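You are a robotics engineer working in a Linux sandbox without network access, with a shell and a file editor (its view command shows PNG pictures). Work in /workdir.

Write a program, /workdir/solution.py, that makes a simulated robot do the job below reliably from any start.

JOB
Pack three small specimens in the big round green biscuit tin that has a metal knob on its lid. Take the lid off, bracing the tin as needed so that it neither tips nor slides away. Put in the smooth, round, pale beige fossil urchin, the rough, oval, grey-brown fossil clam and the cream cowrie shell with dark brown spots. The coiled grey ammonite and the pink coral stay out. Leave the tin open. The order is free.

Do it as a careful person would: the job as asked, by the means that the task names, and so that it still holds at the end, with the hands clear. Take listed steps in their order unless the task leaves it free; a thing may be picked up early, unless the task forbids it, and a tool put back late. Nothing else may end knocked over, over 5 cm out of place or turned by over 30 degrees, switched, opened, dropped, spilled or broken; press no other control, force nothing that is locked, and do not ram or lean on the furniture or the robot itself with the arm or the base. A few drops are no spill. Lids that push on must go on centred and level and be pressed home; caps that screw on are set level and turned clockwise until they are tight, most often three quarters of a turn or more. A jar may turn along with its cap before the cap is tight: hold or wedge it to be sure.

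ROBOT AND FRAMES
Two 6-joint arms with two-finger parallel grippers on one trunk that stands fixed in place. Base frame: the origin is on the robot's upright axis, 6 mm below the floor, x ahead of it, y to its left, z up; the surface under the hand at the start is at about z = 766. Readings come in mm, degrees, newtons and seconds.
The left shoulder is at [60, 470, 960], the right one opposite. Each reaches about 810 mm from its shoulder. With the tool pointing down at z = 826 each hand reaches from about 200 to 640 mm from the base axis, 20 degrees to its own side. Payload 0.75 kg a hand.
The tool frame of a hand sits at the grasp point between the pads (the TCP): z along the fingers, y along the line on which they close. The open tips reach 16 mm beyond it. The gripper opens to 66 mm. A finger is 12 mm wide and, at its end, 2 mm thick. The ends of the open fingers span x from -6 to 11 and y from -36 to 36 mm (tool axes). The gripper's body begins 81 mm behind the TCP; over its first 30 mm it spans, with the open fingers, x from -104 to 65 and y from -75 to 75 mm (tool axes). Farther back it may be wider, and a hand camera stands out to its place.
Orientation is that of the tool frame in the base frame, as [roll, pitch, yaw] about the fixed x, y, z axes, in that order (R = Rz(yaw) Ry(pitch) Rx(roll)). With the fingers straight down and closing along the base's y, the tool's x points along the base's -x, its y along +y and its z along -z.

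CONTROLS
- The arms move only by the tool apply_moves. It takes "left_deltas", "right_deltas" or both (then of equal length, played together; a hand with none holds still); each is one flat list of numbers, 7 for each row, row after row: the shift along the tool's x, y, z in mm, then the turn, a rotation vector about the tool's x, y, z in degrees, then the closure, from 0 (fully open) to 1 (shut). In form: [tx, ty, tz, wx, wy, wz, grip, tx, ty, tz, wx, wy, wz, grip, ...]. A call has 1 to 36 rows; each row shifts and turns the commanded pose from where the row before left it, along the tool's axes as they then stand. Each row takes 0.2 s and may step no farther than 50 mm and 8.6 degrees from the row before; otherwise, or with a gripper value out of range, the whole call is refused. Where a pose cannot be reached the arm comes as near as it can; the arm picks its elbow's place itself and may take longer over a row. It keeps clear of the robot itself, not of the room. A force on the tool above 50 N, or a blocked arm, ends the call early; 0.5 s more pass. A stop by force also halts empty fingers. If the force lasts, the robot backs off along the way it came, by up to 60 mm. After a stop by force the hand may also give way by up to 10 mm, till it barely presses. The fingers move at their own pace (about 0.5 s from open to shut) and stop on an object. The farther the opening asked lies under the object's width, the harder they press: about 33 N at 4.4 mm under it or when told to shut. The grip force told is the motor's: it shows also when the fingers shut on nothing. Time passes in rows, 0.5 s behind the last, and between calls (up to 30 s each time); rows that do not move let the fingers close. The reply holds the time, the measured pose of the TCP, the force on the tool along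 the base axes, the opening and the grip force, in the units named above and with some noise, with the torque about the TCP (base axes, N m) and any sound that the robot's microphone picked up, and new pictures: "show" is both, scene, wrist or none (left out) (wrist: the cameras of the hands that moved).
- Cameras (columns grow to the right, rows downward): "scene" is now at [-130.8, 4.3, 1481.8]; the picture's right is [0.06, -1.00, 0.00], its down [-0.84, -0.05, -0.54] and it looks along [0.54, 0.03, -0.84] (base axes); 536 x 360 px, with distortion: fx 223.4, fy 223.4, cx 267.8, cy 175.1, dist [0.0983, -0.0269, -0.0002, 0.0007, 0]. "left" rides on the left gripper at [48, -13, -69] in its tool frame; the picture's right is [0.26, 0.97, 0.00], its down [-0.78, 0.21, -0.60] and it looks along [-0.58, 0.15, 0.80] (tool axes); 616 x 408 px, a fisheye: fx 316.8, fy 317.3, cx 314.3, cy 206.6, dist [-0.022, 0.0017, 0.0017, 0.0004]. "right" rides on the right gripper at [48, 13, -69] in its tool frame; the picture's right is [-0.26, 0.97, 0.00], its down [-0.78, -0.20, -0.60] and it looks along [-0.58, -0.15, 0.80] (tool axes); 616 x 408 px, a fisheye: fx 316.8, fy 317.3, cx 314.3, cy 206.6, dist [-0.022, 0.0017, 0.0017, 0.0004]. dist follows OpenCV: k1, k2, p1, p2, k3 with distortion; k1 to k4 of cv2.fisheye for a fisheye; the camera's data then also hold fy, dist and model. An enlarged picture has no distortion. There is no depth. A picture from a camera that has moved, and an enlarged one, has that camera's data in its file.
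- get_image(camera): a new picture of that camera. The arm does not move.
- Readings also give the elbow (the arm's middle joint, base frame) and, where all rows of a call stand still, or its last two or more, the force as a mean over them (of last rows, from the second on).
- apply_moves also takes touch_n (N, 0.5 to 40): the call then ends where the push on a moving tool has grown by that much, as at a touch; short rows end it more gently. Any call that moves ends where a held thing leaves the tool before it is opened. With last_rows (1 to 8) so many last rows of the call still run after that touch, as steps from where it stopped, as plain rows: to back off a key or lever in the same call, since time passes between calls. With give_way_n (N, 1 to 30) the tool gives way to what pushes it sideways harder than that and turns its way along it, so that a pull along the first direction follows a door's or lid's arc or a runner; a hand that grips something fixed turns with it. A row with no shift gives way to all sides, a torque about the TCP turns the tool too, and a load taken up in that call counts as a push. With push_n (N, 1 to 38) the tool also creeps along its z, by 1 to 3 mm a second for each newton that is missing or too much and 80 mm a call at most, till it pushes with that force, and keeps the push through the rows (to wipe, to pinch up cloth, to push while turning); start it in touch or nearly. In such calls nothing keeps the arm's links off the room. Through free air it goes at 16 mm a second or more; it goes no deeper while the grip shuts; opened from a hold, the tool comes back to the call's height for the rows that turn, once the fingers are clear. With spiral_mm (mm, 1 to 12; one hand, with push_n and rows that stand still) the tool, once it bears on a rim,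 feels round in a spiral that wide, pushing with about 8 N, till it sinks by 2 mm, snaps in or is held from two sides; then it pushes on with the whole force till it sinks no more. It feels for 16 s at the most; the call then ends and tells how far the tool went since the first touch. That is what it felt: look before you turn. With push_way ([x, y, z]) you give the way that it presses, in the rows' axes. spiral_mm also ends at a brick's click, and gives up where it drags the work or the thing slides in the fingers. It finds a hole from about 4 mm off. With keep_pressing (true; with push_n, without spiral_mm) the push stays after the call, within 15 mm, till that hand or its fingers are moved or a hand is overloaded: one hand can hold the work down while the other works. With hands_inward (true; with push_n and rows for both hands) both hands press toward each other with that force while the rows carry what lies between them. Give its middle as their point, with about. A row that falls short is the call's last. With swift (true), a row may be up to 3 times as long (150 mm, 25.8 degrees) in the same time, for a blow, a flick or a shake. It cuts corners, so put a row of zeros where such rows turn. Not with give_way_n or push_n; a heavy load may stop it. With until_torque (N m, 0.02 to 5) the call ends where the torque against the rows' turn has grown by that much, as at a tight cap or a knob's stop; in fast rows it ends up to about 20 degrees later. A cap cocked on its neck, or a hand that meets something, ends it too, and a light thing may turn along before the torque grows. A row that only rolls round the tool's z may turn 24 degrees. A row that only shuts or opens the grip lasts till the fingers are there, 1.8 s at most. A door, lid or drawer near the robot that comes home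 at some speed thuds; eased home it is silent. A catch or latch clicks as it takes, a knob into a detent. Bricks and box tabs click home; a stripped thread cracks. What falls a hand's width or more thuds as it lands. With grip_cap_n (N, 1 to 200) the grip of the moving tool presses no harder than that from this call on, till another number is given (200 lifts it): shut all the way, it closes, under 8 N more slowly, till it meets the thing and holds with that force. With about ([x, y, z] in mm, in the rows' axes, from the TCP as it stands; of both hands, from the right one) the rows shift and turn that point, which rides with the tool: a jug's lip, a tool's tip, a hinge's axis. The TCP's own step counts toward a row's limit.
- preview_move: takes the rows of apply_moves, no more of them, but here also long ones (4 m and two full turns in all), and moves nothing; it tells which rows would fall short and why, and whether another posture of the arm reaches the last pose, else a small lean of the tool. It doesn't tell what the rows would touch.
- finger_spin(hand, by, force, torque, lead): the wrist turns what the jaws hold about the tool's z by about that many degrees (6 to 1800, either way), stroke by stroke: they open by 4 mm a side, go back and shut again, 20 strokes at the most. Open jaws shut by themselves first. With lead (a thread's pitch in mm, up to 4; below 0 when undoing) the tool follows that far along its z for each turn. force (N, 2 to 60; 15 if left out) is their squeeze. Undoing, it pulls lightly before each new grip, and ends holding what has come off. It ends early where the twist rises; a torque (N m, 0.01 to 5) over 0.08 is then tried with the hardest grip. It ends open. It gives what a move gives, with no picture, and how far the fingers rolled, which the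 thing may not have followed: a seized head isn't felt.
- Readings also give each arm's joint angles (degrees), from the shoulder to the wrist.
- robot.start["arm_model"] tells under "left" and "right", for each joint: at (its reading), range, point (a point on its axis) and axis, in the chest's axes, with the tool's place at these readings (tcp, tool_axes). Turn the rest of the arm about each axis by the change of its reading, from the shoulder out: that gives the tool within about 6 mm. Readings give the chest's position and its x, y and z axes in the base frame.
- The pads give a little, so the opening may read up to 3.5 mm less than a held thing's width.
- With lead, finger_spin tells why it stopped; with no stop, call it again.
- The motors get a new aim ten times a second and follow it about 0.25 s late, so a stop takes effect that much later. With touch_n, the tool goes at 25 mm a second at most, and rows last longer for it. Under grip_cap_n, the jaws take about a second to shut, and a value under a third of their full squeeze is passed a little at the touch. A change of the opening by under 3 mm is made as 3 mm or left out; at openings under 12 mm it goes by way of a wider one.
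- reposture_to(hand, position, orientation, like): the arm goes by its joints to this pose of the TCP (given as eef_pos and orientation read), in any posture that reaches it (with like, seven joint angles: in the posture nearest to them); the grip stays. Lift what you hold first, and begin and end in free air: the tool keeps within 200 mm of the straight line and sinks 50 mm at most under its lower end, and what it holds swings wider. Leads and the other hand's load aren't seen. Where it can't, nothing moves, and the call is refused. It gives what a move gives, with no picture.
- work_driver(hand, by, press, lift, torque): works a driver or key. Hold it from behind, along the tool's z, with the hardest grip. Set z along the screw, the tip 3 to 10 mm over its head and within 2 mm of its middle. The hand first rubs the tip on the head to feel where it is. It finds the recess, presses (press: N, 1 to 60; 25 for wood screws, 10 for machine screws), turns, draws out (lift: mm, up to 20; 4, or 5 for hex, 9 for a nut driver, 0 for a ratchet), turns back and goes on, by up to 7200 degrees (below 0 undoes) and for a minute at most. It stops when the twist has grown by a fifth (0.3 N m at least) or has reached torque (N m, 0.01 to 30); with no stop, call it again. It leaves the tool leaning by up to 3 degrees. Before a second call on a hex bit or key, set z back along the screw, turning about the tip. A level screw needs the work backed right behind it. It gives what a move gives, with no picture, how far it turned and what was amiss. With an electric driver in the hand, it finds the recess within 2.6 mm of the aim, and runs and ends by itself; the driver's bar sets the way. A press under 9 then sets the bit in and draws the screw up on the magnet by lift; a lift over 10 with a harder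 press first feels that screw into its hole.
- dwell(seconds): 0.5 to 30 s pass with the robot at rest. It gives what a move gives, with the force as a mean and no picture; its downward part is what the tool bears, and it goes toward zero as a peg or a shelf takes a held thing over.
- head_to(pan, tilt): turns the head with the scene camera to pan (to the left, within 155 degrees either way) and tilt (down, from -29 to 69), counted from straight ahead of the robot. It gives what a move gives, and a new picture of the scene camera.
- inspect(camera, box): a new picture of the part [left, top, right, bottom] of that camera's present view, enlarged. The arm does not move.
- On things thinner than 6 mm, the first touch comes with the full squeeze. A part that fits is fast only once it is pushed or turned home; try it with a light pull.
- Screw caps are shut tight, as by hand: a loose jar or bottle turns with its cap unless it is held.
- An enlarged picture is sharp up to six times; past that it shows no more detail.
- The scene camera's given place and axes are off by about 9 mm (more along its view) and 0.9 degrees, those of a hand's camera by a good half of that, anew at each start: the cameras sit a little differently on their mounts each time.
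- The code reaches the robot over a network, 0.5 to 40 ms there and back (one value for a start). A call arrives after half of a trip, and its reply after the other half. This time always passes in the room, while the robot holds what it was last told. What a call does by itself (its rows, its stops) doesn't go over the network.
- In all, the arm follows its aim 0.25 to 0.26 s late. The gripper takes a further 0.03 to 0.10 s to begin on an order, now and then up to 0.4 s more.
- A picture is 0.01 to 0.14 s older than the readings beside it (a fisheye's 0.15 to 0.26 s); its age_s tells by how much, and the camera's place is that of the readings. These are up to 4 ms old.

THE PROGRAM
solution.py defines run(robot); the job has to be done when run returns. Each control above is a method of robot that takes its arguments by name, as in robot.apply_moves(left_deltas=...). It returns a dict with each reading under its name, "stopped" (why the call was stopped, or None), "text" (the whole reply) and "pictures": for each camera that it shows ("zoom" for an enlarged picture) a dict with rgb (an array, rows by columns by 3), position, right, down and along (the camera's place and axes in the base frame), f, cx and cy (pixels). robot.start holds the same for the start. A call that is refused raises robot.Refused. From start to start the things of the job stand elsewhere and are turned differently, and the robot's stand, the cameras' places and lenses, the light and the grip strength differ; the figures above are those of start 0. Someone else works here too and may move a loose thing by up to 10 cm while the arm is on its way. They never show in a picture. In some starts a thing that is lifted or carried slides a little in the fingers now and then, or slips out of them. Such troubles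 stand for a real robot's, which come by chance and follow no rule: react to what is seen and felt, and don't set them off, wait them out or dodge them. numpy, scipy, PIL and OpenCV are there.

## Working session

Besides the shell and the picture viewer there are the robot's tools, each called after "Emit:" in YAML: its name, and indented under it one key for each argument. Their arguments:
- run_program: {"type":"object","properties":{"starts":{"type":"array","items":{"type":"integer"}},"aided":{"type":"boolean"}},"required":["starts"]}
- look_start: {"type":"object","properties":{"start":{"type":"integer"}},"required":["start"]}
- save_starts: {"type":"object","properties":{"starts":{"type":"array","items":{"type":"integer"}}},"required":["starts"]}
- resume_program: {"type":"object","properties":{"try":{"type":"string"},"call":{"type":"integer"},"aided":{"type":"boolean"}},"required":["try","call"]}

Start 0 reads:
time: 0.0
left_eef_pos: [323.4, 266.6, 1124.7]
left_orientation: [179.6, -0.4, -180.0]
left_wrist_force: [0.3, 0.0, -0.1]
left_wrist_torque: [-0.03, -0.02, 0.06]
left_grip_width: 66.0
left_grip_force: 0.0
left_joint angles: [37.7, -3.5, 0.0, 81.7, 0.0, 102.4, 37.7]
left_elbow: [93.0, 445.0, 1262.9]
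right_eef_pos: [286.5, -49.2, 1079.8]
right_orientation: [-179.2, -0.3, 180.0]
right_wrist_force: [-1.0, 0.0, 0.4]
right_wrist_torque: [-0.05, -0.03, -0.01]
right_grip_width: 66.0
right_grip_force: 0.1
right_joint angles: [61.7, 27.7, 0.0, 46.6, -0.1, 106.6, 61.6]
right_elbow: [151.1, -300.9, 1197.9]
chest position: [0.0, -0.2, 960.1]
chest axes: [[1.0, 0.0, 0.0], [0.0, 1.0, 0.0], [0.0, 0.0, 1.0]]
head pan, tilt: [3.2, 57.5]
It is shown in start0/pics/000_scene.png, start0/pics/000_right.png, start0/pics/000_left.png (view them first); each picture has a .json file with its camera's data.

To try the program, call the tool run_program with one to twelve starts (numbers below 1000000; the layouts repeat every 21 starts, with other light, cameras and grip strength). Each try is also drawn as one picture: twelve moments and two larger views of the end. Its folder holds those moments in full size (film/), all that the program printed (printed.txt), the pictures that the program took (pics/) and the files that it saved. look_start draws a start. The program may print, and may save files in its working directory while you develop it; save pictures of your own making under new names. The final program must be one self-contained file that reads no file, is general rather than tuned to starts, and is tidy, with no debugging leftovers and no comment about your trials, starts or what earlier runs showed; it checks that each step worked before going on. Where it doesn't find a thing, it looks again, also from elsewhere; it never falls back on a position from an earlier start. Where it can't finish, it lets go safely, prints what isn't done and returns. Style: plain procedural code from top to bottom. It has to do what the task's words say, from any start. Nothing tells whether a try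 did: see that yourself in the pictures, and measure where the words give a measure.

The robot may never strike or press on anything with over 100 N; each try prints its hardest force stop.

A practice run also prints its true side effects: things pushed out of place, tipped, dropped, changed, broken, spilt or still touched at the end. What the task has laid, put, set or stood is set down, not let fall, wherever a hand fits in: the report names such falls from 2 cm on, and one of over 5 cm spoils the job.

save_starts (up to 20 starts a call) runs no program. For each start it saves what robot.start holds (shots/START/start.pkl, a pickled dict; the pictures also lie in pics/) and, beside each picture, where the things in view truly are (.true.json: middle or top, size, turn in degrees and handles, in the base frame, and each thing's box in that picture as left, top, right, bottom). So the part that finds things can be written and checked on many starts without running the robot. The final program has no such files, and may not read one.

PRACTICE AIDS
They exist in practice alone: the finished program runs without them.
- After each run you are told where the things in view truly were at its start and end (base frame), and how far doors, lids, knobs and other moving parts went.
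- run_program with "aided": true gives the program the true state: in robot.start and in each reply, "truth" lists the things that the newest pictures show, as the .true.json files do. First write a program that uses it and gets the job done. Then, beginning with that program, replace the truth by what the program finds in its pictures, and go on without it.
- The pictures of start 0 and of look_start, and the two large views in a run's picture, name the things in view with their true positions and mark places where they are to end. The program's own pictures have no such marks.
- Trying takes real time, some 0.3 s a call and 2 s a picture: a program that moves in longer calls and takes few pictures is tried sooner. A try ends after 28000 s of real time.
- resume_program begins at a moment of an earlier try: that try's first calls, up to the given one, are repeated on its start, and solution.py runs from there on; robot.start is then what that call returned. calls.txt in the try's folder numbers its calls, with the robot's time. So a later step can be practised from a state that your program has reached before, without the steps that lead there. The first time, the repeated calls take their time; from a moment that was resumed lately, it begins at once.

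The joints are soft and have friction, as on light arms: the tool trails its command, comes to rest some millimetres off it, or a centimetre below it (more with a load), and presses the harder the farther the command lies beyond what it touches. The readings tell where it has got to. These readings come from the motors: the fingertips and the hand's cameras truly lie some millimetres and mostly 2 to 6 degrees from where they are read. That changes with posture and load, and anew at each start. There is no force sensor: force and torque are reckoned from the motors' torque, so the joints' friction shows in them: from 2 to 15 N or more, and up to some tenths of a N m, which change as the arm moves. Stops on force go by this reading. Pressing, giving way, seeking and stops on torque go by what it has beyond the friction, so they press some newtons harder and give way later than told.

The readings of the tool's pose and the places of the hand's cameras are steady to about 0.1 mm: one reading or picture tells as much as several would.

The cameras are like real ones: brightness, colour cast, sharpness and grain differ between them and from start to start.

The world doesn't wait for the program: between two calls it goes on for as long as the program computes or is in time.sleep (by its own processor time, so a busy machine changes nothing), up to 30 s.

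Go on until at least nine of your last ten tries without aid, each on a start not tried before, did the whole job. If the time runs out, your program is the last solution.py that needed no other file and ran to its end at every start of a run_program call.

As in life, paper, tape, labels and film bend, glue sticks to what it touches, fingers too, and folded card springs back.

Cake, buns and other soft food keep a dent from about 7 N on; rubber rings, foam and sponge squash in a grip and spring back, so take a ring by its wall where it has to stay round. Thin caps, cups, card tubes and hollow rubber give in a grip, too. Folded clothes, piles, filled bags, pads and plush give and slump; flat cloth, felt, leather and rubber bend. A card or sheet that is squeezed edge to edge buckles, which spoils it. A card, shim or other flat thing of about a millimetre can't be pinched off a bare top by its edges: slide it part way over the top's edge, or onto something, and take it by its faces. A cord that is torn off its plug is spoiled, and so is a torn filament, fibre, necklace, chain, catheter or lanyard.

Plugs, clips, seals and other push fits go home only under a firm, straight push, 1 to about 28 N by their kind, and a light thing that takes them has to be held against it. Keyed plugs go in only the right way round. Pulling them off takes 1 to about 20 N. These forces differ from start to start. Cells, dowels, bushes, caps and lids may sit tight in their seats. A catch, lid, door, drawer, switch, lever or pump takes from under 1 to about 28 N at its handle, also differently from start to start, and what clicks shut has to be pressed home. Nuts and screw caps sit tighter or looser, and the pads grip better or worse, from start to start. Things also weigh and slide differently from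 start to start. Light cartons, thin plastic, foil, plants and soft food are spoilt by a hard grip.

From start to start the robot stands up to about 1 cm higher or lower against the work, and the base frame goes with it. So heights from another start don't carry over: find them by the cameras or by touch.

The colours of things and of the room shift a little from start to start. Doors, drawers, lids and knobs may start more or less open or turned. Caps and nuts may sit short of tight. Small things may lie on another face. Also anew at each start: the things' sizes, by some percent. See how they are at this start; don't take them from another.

```bash
cd /workdir; ls -laR . | head -50; cat start0/pics/*.json; nproc; python3 -c "import cv2, scipy, numpy; print(cv2.__version__, scipy.__version__, numpy.__version__)"; pip list 2>/dev/null
```

```text
.:
total 16
drwxr-xr-x  4 agent agent 4096 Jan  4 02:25 .
drwxr-xr-x 22 root  root  4096 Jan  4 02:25 ..
drwxr-xr-x  2 agent agent 4096 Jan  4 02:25 pics
drwxr-xr-x  3 agent agent 4096 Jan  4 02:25 start0

./pics:
total 8
drwxr-xr-x 2 agent agent 4096 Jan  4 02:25 .
drwxr-xr-x 4 agent agent 4096 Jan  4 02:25 ..

./start0:
total 12
drwxr-xr-x 3 agent agent 4096 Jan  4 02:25 .
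drwxr-xr-x 4 agent agent 4096 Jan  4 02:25 ..
drwxr-xr-x 2 agent agent 4096 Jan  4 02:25 pics

./start0/pics:
total 956
drwxr-xr-x 2 agent agent   4096 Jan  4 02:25 .
drwxr-xr-x 3 agent agent   4096 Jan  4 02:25 ..
-rw-r--r-- 1 agent agent    271 Jan  1  1970 000_left.json
-rw-r--r-- 1 agent agent 330129 Jan  1  1970 000_left.png
-rw-r--r-- 1 agent agent    273 Jan  1  1970 000_right.json
-rw-r--r-- 1 agent agent 335118 Jan  1  1970 000_right.png
-rw-r--r-- 1 agent agent    271 Jan  1  1970 000_scene.json
-rw-r--r-- 1 agent agent 289169 Jan  1  1970 000_scene.png
{"position": [277.0, 253.2, 1194.3], "right": [-0.2576, 0.9662, 0.0084], "down": [0.7789, 0.2025, 0.5934], "along": [0.5718, 0.1593, -0.8048], "f": 316.8, "cx": 314.3, "cy": 206.6, "fy": 317.3, "dist": [-0.022, 0.0017, 0.0017, 0.0004], "model": "fisheye", "age_s": 0.202}{"position": [238.3, -35.5, 1149.9], "right": [0.2541, 0.9671, -0.0144], "down": [0.7783, -0.1956, 0.5966], "along": [0.5741, -0.1628, -0.8024], "f": 316.8, "cx": 314.3, "cy": 206.6, "fy": 317.3, "dist": [-0.022, 0.0017, 0.0017, 0.0004], "model": "fisheye", "age_s": 0.213}{"position": [-130.8, 4.3, 1481.8], "right": [0.0559, -0.9984, 0.0], "down": [-0.842, -0.0471, -0.5374], "along": [0.5365, 0.03, -0.8434], "f": 223.4, "cx": 267.8, "cy": 175.1, "fy": 223.4, "dist": [0.0983, -0.0269, -0.0002, 0.0007, 0], "model": "radial", "age_s": 0.029}2
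4.12.0 1.16.1 2.3.5
```

View /workdir/start0/pics/000_scene.png

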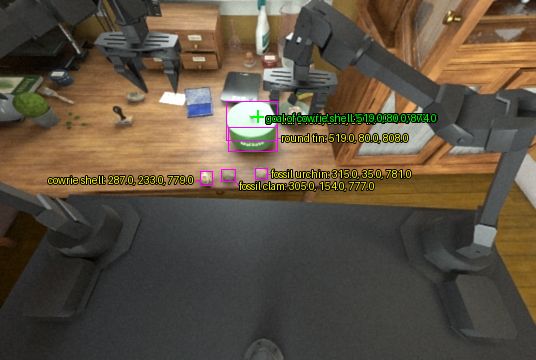

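View /workdir/start0/pics/000_right.png

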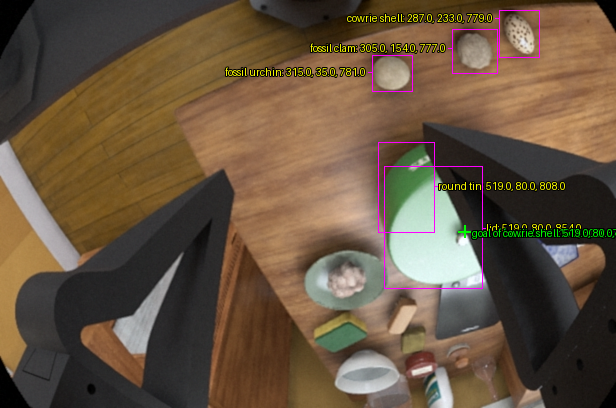

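View /workdir/start0/pics/000_left.png

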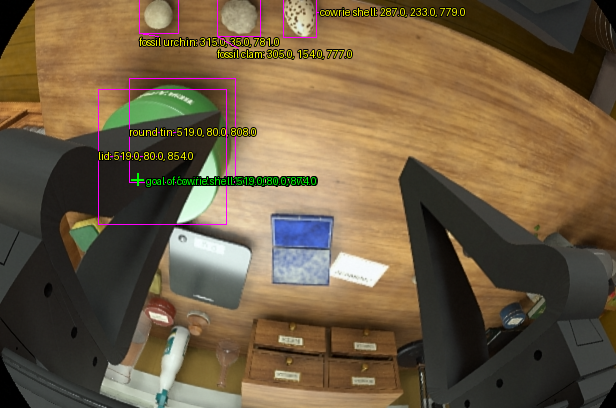

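Emit:
save_starts:
  starts: [0,1,2,3,4,5,6,7,8,9,10,11,12,13,14,15,16,17,18,19]

```text
shots/0: start.pkl, pics/000_scene.true.json, pics/000_right.true.json, pics/000_left.true.json
shots/1: start.pkl, pics/000_scene.true.json, pics/000_right.true.json, pics/000_left.true.json
shots/2: start.pkl, pics/000_scene.true.json, pics/000_right.true.json, pics/000_left.true.json
shots/3: start.pkl, pics/000_scene.true.json, pics/000_right.true.json, pics/000_left.true.json
shots/4: start.pkl, pics/000_scene.true.json, pics/000_right.true.json, pics/000_left.true.json
shots/5: start.pkl, pics/000_scene.true.json, pics/000_right.true.json, pics/000_left.true.json
shots/6: start.pkl, pics/000_scene.true.json, pics/000_right.true.json, pics/000_left.true.json
shots/7: start.pkl, pics/000_scene.true.json, pics/000_right.true.json, pics/000_left.true.json
shots/8: start.pkl, pics/000_scene.true.json, pics/000_right.true.json, pics/000_left.true.json
shots/9: start.pkl, pics/000_scene.true.json, pics/000_right.true.json, pics/000_left.true.json
shots/10: start.pkl, pics/000_scene.true.json, pics/000_right.true.json, pics/000_left.true.json
shots/11: start.pkl, pics/000_scene.true.json, pics/000_right.true.json, pics/000_left.true.json
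shots/12: start.pkl, pics/000_scene.true.json, pics/000_right.true.json, pics/000_left.true.json
shots/13: start.pkl, pics/000_scene.true.json, pics/000_right.true.json, pics/000_left.true.json
shots/14: start.pkl, pics/000_scene.true.json, pics/000_right.true.json, pics/000_left.true.json
shots/15: start.pkl, pics/000_scene.true.json, pics/000_right.true.json, pics/000_left.true.json
shots/16: start.pkl, pics/000_scene.true.json, pics/000_right.true.json, pics/000_left.true.json
shots/17: start.pkl, pics/000_scene.true.json, pics/000_right.true.json, pics/000_left.true.json
shots/18: start.pkl, pics/000_scene.true.json, pics/000_right.true.json, pics/000_left.true.json
shots/19: start.pkl, pics/000_scene.true.json, pics/000_right.true.json, pics/000_left.true.json
```

Emit:
look_start:
  start: 1

```text
time: 0.0
left_eef_pos: [399.4, 250.5, 1027.7]
left_orientation: [179.5, -0.6, -180.0]
left_wrist_force: [-1.5, 0.1, -0.1]
left_wrist_torque: [-0.02, -0.02, -0.02]
left_grip_width: 66.0
left_grip_force: 0.1
left_joint angles: [32.9, 9.4, 0.0, 84.2, -0.1, 87.2, 32.9]
left_elbow: [150.1, 412.0, 1245.8]
right_eef_pos: [327.8, -132.8, 1027.1]
right_orientation: [-179.4, -0.6, -179.9]
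right_wrist_force: [0.2, 0.3, -0.4]
right_wrist_torque: [-0.02, -0.01, 0.0]
right_grip_width: 66.0
right_grip_force: 0.0
right_joint angles: [51.5, 14.7, 0.0, 76.9, 0.1, 89.3, 51.4]
right_elbow: [142.8, -364.9, 1235.2]
chest position: [-0.1, 0.1, 960.1]
chest axes: [[1.0, 0.0, 0.0], [0.0, 1.0, 0.0], [0.0, 0.0, 1.0]]
head pan, tilt: [-0.7, 55.8]
pictures: runs/002_start1/pics/000_scene.png, runs/002_start1/pics/000_right.png, runs/002_start1/pics/000_left.png
```

```bash
cd /workdir; ls shots/0 shots/0/pics; cat shots/0/pics/000_scene.true.json; echo; cat shots/0/pics/000_right.true.json; python3 -c "
import pickle,numpy as np
d=pickle.load(open('shots/0/start.pkl','rb'))
for k,v in d.items():
    if k=='pictures':
        for c,p in v.items(): print(c,{a:(b if a!='rgb' else b.shape) for a,b in p.items()})
    else: print(k,repr(v))
"
```

```text
shots/0:
pics
start.pkl

shots/0/pics:
000_left.json
000_left.png
000_left.true.json
000_right.json
000_right.png
000_right.true.json
000_scene.json
000_scene.png
000_scene.true.json
{"time_s": 0.0, "things": [{"name": "round tin", "centre": [519.0, 80.0, 808.0], "size": [196.0, 196.0, 85.0], "yaw": -86.0, "tilt": 0, "foot_top_z": [766.0, 851.0], "box": [228, 127, 277, 151]}, {"name": "fossil urchin", "centre": [315.0, 35.0, 781.0], "size": [45.0, 41.0, 30.0], "yaw": 70.0, "tilt": 0, "foot_top_z": [766.0, 796.0], "box": [255, 168, 267, 179]}, {"name": "fossil clam", "centre": [305.0, 154.0, 777.0], "size": [53.0, 47.0, 23.0], "yaw": 62.0, "tilt": 0, "foot_top_z": [766.0, 789.0], "box": [221, 169, 235, 181]}, {"name": "cowrie shell", "centre": [287.0, 233.0, 779.0], "size": [59.0, 38.0, 26.0], "yaw": 28.0, "tilt": 0, "foot_top_z": [766.0, 792.0], "box": [200, 171, 212, 185]}, {"name": "lid", "centre": [519.0, 80.0, 854.0], "size":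 [202.0, 202.0, 34.0], "yaw": -86.0, "tilt": 0, "foot_top_z": [837.0, 871.0], "handles": [[519.0, 80.0, 866.0]], "box": [226, 101, 277, 140]}]}
{"time_s": 0.0, "things": [{"name": "round tin", "centre": [519.0, 80.0, 808.0], "size": [196.0, 196.0, 85.0], "yaw": -86.0, "tilt": 0, "foot_top_z": [766.0, 851.0], "box": [378, 142, 434, 232]}, {"name": "fossil urchin", "centre": [315.0, 35.0, 781.0], "size": [45.0, 41.0, 30.0], "yaw": 70.0, "tilt": 0, "foot_top_z": [766.0, 796.0], "box": [372, 55, 412, 91]}, {"name": "fossil clam", "centre": [305.0, 154.0, 777.0], "size": [53.0, 47.0, 23.0], "yaw": 62.0, "tilt": 0, "foot_top_z": [766.0, 789.0], "box": [452, 29, 497, 73]}, {"name": "cowrie shell", "centre": [287.0, 233.0, 779.0], "size": [59.0, 38.0, 26.0], "yaw": 28.0, "tilt": 0, "foot_top_z": [766.0, 792.0], "box": [499, 10, 539, 57]}, {"name": "lid", "centre": [519.0, 80.0, 854.0], "size": [202.0, 202.0, 34.0], "yaw": -86.0, "tilt": 0, "foot_top_z": [837.0, 871.0], "handles": [[519.0, 80.0, 866.0]], "box": [384, 166, 482, 288]}]}stopped None
text 'time: 0.0\nleft_eef_pos: [323.4, 266.6, 1124.7]\nleft_orientation: [179.6, -0.4, -180.0]\nleft_wrist_force: [0.3, 0.0, -0.1]\nleft_wrist_torque: [-0.03, -0.02, 0.06]\nleft_grip_width: 66.0\nleft_grip_force: 0.0\nleft_joint angles: [37.7, -3.5, 0.0, 81.7, 0.0, 102.4, 37.7]\nleft_elbow: [93.0, 445.0, 1262.9]\nright_eef_pos: [286.5, -49.2, 1079.8]\nright_orientation: [-179.2, -0.3, 180.0]\nright_wrist_force: [-1.0, 0.0, 0.4]\nright_wrist_torque: [-0.05, -0.03, -0.01]\nright_grip_width: 66.0\nright_grip_force: 0.1\nright_joint angles: [61.7, 27.7, 0.0, 46.6, -0.1, 106.6, 61.6]\nright_elbow: [151.1, -300.9, 1197.9]\nchest position: [0.0, -0.2, 960.1]\nchest axes: [[1.0, 0.0, 0.0], [0.0, 1.0, 0.0], [0.0, 0.0, 1.0]]\nhead pan, tilt: [3.2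, 57.5]'
time 0.0
left_eef_pos [323.4, 266.6, 1124.7]
left_orientation [179.6, -0.4, -180.0]
left_wrist_force [0.3, 0.0, -0.1]
left_wrist_torque [-0.03, -0.02, 0.06]
left_grip_width 66.0
left_grip_force 0.0
left_joint angles [37.7, -3.5, 0.0, 81.7, 0.0, 102.4, 37.7]
left_elbow [93.0, 445.0, 1262.9]
right_eef_pos [286.5, -49.2, 1079.8]
right_orientation [-179.2, -0.3, 180.0]
right_wrist_force [-1.0, 0.0, 0.4]
right_wrist_torque [-0.05, -0.03, -0.01]
right_grip_width 66.0
right_grip_force 0.1
right_joint angles [61.7, 27.7, 0.0, 46.6, -0.1, 106.6, 61.6]
right_elbow [151.1, -300.9, 1197.9]
chest position [0.0, -0.2, 960.1]
chest axes [[1.0, 0.0, 0.0], [0.0, 1.0, 0.0], [0.0, 0.0, 1.0]]
head pan, tilt [3.2, 57.5]
scene {'position': array([-130.8,    4.3, 1481.8]), 'right': array([ 0.0559, -0.9984,  0.    ]), 'down': array([-0.842 , -0.0471, -0.5374]), 'along': array([ 0.5365,  0.03  , -0.8434]), 'f': 223.4, 'cx': 267.8, 'cy': 175.1, 'fy': 223.4, 'dist': array([ 0.0983, -0.0269, -0.0002,  0.0007,  0.    ]), 'model': 'radial', 'age_s': 0.029, 'rgb': (360, 536, 3)}
right {'position': array([ 238.3,  -35.5, 1149.9]), 'right': array([ 0.2541,  0.9671, -0.0144]), 'down': array([ 0.7783, -0.1956,  0.5966]), 'along': array([ 0.5741, -0.1628, -0.8024]), 'f': 316.8, 'cx': 314.3, 'cy': 206.6, 'fy': 317.3, 'dist': array([-0.022 ,  0.0017,  0.0017,  0.0004]), 'model': 'fisheye', 'age_s': 0.213, 'rgb': (408, 616, 3)}
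left {'position': array([ 277. ,  253.2, 1194.3]), 'right': array([-0.2576,  0.9662,  0.0084]), 'down': array([0.7789, 0.2025, 0.5934]), 'along': array([ 0.5718,  0.1593, -0.8048]), 'f': 316.8, 'cx': 314.3, 'cy': 206.6, 'fy': 317.3, 'dist': array([-0.022 ,  0.0017,  0.0017,  0.0004]), 'model': 'fisheye', 'age_s': 0.202, 'rgb': (408, 616, 3)}
arm_model {'left': {'at': [37.7, -3.49, 0.0, 81.68, -0.04, 102.43, 37.67], 'range': [[-175.0, 175.0], [-104.0, 70.0], [0.0, 0.0], [2.0, 178.0], [-175.0, 175.0], [-105.0, 126.0], [-175.0, 175.0]], 'point': [[60.0, 470.0, -48.1], [60.0, 470.0, 0.0], [60.0, 470.0, 0.0], [92.6, 444.8, 303.1], [247.5, 325.1, 344.0], [324.9, 265.3, 364.5], [324.1, 266.0, 259.8]], 'axis': [[0.0, 0.0, -1.0], [0.6115, 0.7912, 0.0], [0.0, 0.0, 0.0], [0.6115, 0.7912, 0.0], [-0.7745, 0.5985, -0.2048], [0.6114, 0.7913, 0.0008], [0.008, -0.0071, 0.9999]], 'slides': [False, False, False, False, False, False, False], 'tcp': [323.4, 266.7, 164.8], 'tool_axes': [[-1.0, -0.0005, 0.0072], [-0.0004, 1.0, 0.0071], [-0.0072, 0.0071, -0.9999]]}, 'right': {'at': [61.75, 27.65, 0.0, 46.6, -0.07, 106.61, 61.64], 'range': [[-175.0, 175.0], [-104.0, 70.0], [0.0, 0.0], [2.0, 178.0], [-175.0, 175.0], [-105.0, 126.0], [-175.0, 175.0]], 'point': [[60.0, -470.0, -48.0], [60.0, -470.0, 0.0], [60.0, -470.0, 0.0], [150.9, -300.9, 238.1], [242.0, -131.3, 292.4], [287.5, -46.5, 319.5], [286.9, -48.0, 214.8]], 'axis': [[0.0, 0.0, 1.0], [-0.8809, 0.4733, 0.0], [0.0, 0.0, 0.0], [-0.8809, 0.4733, 0.0], [0.4556, 0.8478, 0.2714], [-0.8807, 0.4736, -0.0013], [-0.006, -0.0139, -0.9999]], 'slides': [False, False, False, False, False, False, False], 'tcp': [286.4, -49.3, 119.8], 'tool_axes': [[-1.0, -0.0007, 0.0052], [-0.0008, 0.9999, -0.0138], [-0.0052, -0.0139, -0.9999]]}}
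```

Emit:
save_starts:
  starts: [20,21,22,23,24,25,26,27,28,29,30,31,32,33,34,35,36,37,38,39]

```text
shots/20: start.pkl, pics/000_scene.true.json, pics/000_right.true.json, pics/000_left.true.json
shots/21: start.pkl, pics/000_scene.true.json, pics/000_right.true.json, pics/000_left.true.json
shots/22: start.pkl, pics/000_scene.true.json, pics/000_right.true.json, pics/000_left.true.json
shots/23: start.pkl, pics/000_scene.true.json, pics/000_right.true.json, pics/000_left.true.json
shots/24: start.pkl, pics/000_scene.true.json, pics/000_right.true.json, pics/000_left.true.json
shots/25: start.pkl, pics/000_scene.true.json, pics/000_right.true.json, pics/000_left.true.json
shots/26: start.pkl, pics/000_scene.true.json, pics/000_right.true.json, pics/000_left.true.json
shots/27: start.pkl, pics/000_scene.true.json, pics/000_right.true.json, pics/000_left.true.json
shots/28: start.pkl, pics/000_scene.true.json, pics/000_right.true.json, pics/000_left.true.json
shots/29: start.pkl, pics/000_scene.true.json, pics/000_right.true.json, pics/000_left.true.json
shots/30: start.pkl, pics/000_scene.true.json, pics/000_right.true.json, pics/000_left.true.json
shots/31: start.pkl, pics/000_scene.true.json, pics/000_right.true.json, pics/000_left.true.json
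shots/32: start.pkl, pics/000_scene.true.json, pics/000_right.true.json, pics/000_left.true.json
shots/33: start.pkl, pics/000_scene.true.json, pics/000_right.true.json, pics/000_left.true.json
shots/34: start.pkl, pics/000_scene.true.json, pics/000_right.true.json, pics/000_left.true.json
shots/35: start.pkl, pics/000_scene.true.json, pics/000_right.true.json, pics/000_left.true.json
shots/36: start.pkl, pics/000_scene.true.json, pics/000_right.true.json, pics/000_left.true.json
shots/37: start.pkl, pics/000_scene.true.json, pics/000_right.true.json, pics/000_left.true.json
shots/38: start.pkl, pics/000_scene.true.json, pics/000_right.true.json, pics/000_left.true.json
shots/39: start.pkl, pics/000_scene.true.json, pics/000_right.true.json, pics/000_left.true.json
```

```bash
cd /workdir; mkdir -p dev; cat > dev/tab.py <<'E'
import json,pickle,numpy as np
for s in range(40):
    T={}
    for c in ('scene','left','right'):
        for t in json.load(open(f'shots/{s}/pics/000_{c}.true.json'))['things']: T[t['name']]=t
    d=pickle.load(open(f'shots/{s}/start.pkl','rb'))
    print(s,'L',d['left_eef_pos'],'R',d['right_eef_pos'],d['head pan, tilt'])
    for n,t in sorted(T.items()): print('    ',n,t['centre'],t['size'],t['yaw'],t['tilt'],t['foot_top_z'],t.get('handles',''))
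E
python3 dev/tab.py | sed 's/\.0\b//g' | head -190
cat > dev/mont.py <<'E'
import cv2,numpy as np,sys
def mont(files,cols,out,scale=1.0,crop=None):
    ims=[]
    for f in files:
        im=cv2.imread(f) if isinstance(f,str) else f
        if crop: im=im[crop[1]:crop[3],crop[0]:crop[2]]
        im=cv2.resize(im,None,fx=scale,fy=scale,interpolation=cv2.INTER_CUBIC if scale>1 else cv2.INTER_AREA)
        ims.append(im)
    H=max(i.shape[0] for i in ims);W=max(i.shape[1] for i in ims)
    ims=[cv2.copyMakeBorder(i,0,H-i.shape[0],0,W-i.shape[1],0) for i in ims]
    while len(ims)%cols: ims.append(np.zeros_like(ims[0]))
    cv2.imwrite(out,np.vstack([np.hstack(ims[i:i+cols]) for i in range(0,len(ims),cols)]))
if __name__=='__main__':
    mont(sys.argv[4:],int(sys.argv[2]),sys.argv[1],float(sys.argv[3]))
E
python3 -c "
import sys;sys.path.insert(0,'dev')
from mont import *
mont([f'shots/{s}/pics/000_scene.png' for s in range(0,12)],3,'pics/m1.png',1.2,(0,0,536,240))
mont([f'shots/{s}/pics/000_scene.png' for s in range(12,24)],3,'pics/m2.png',1.2,(0,0,536,240))
"
```

```text
0 L [323.4, 266.6, 1124.7] R [286.5, -49.2, 1079.8] [3.2, 57.5]
     cowrie shell [287, 233, 779] [59, 38, 26] 28 0 [766, 792] 
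     fossil clam [305, 154, 777] [53, 47, 23] 62 0 [766, 789] 
     fossil urchin [315, 35, 781] [45, 41, 30] 70 0 [766, 796] 
     lid [519, 80, 854] [202, 202, 34] -86 0 [837, 871] [[519, 80, 866]]
     round tin [519, 80, 808] [196, 196, 85] -86 0 [766, 851] 
1 L [399.4, 250.5, 1027.7] R [327.8, -132.8, 1027.1] [-0.7, 55.8]
     cowrie shell [474, 228, 770] [60, 38, 26] 68 0 [757, 784] Traceback (most recent call last):
  File "/workdir/dev/tab.py", line 8, in <module>
    for n,t in sorted(T.items()): print('    ',n,t['centre'],t['size'],t['yaw'],t['tilt'],t['foot_top_z'],t.get('handles',''))
                                                             ~^^^^^^^^
KeyError: 'size'
```

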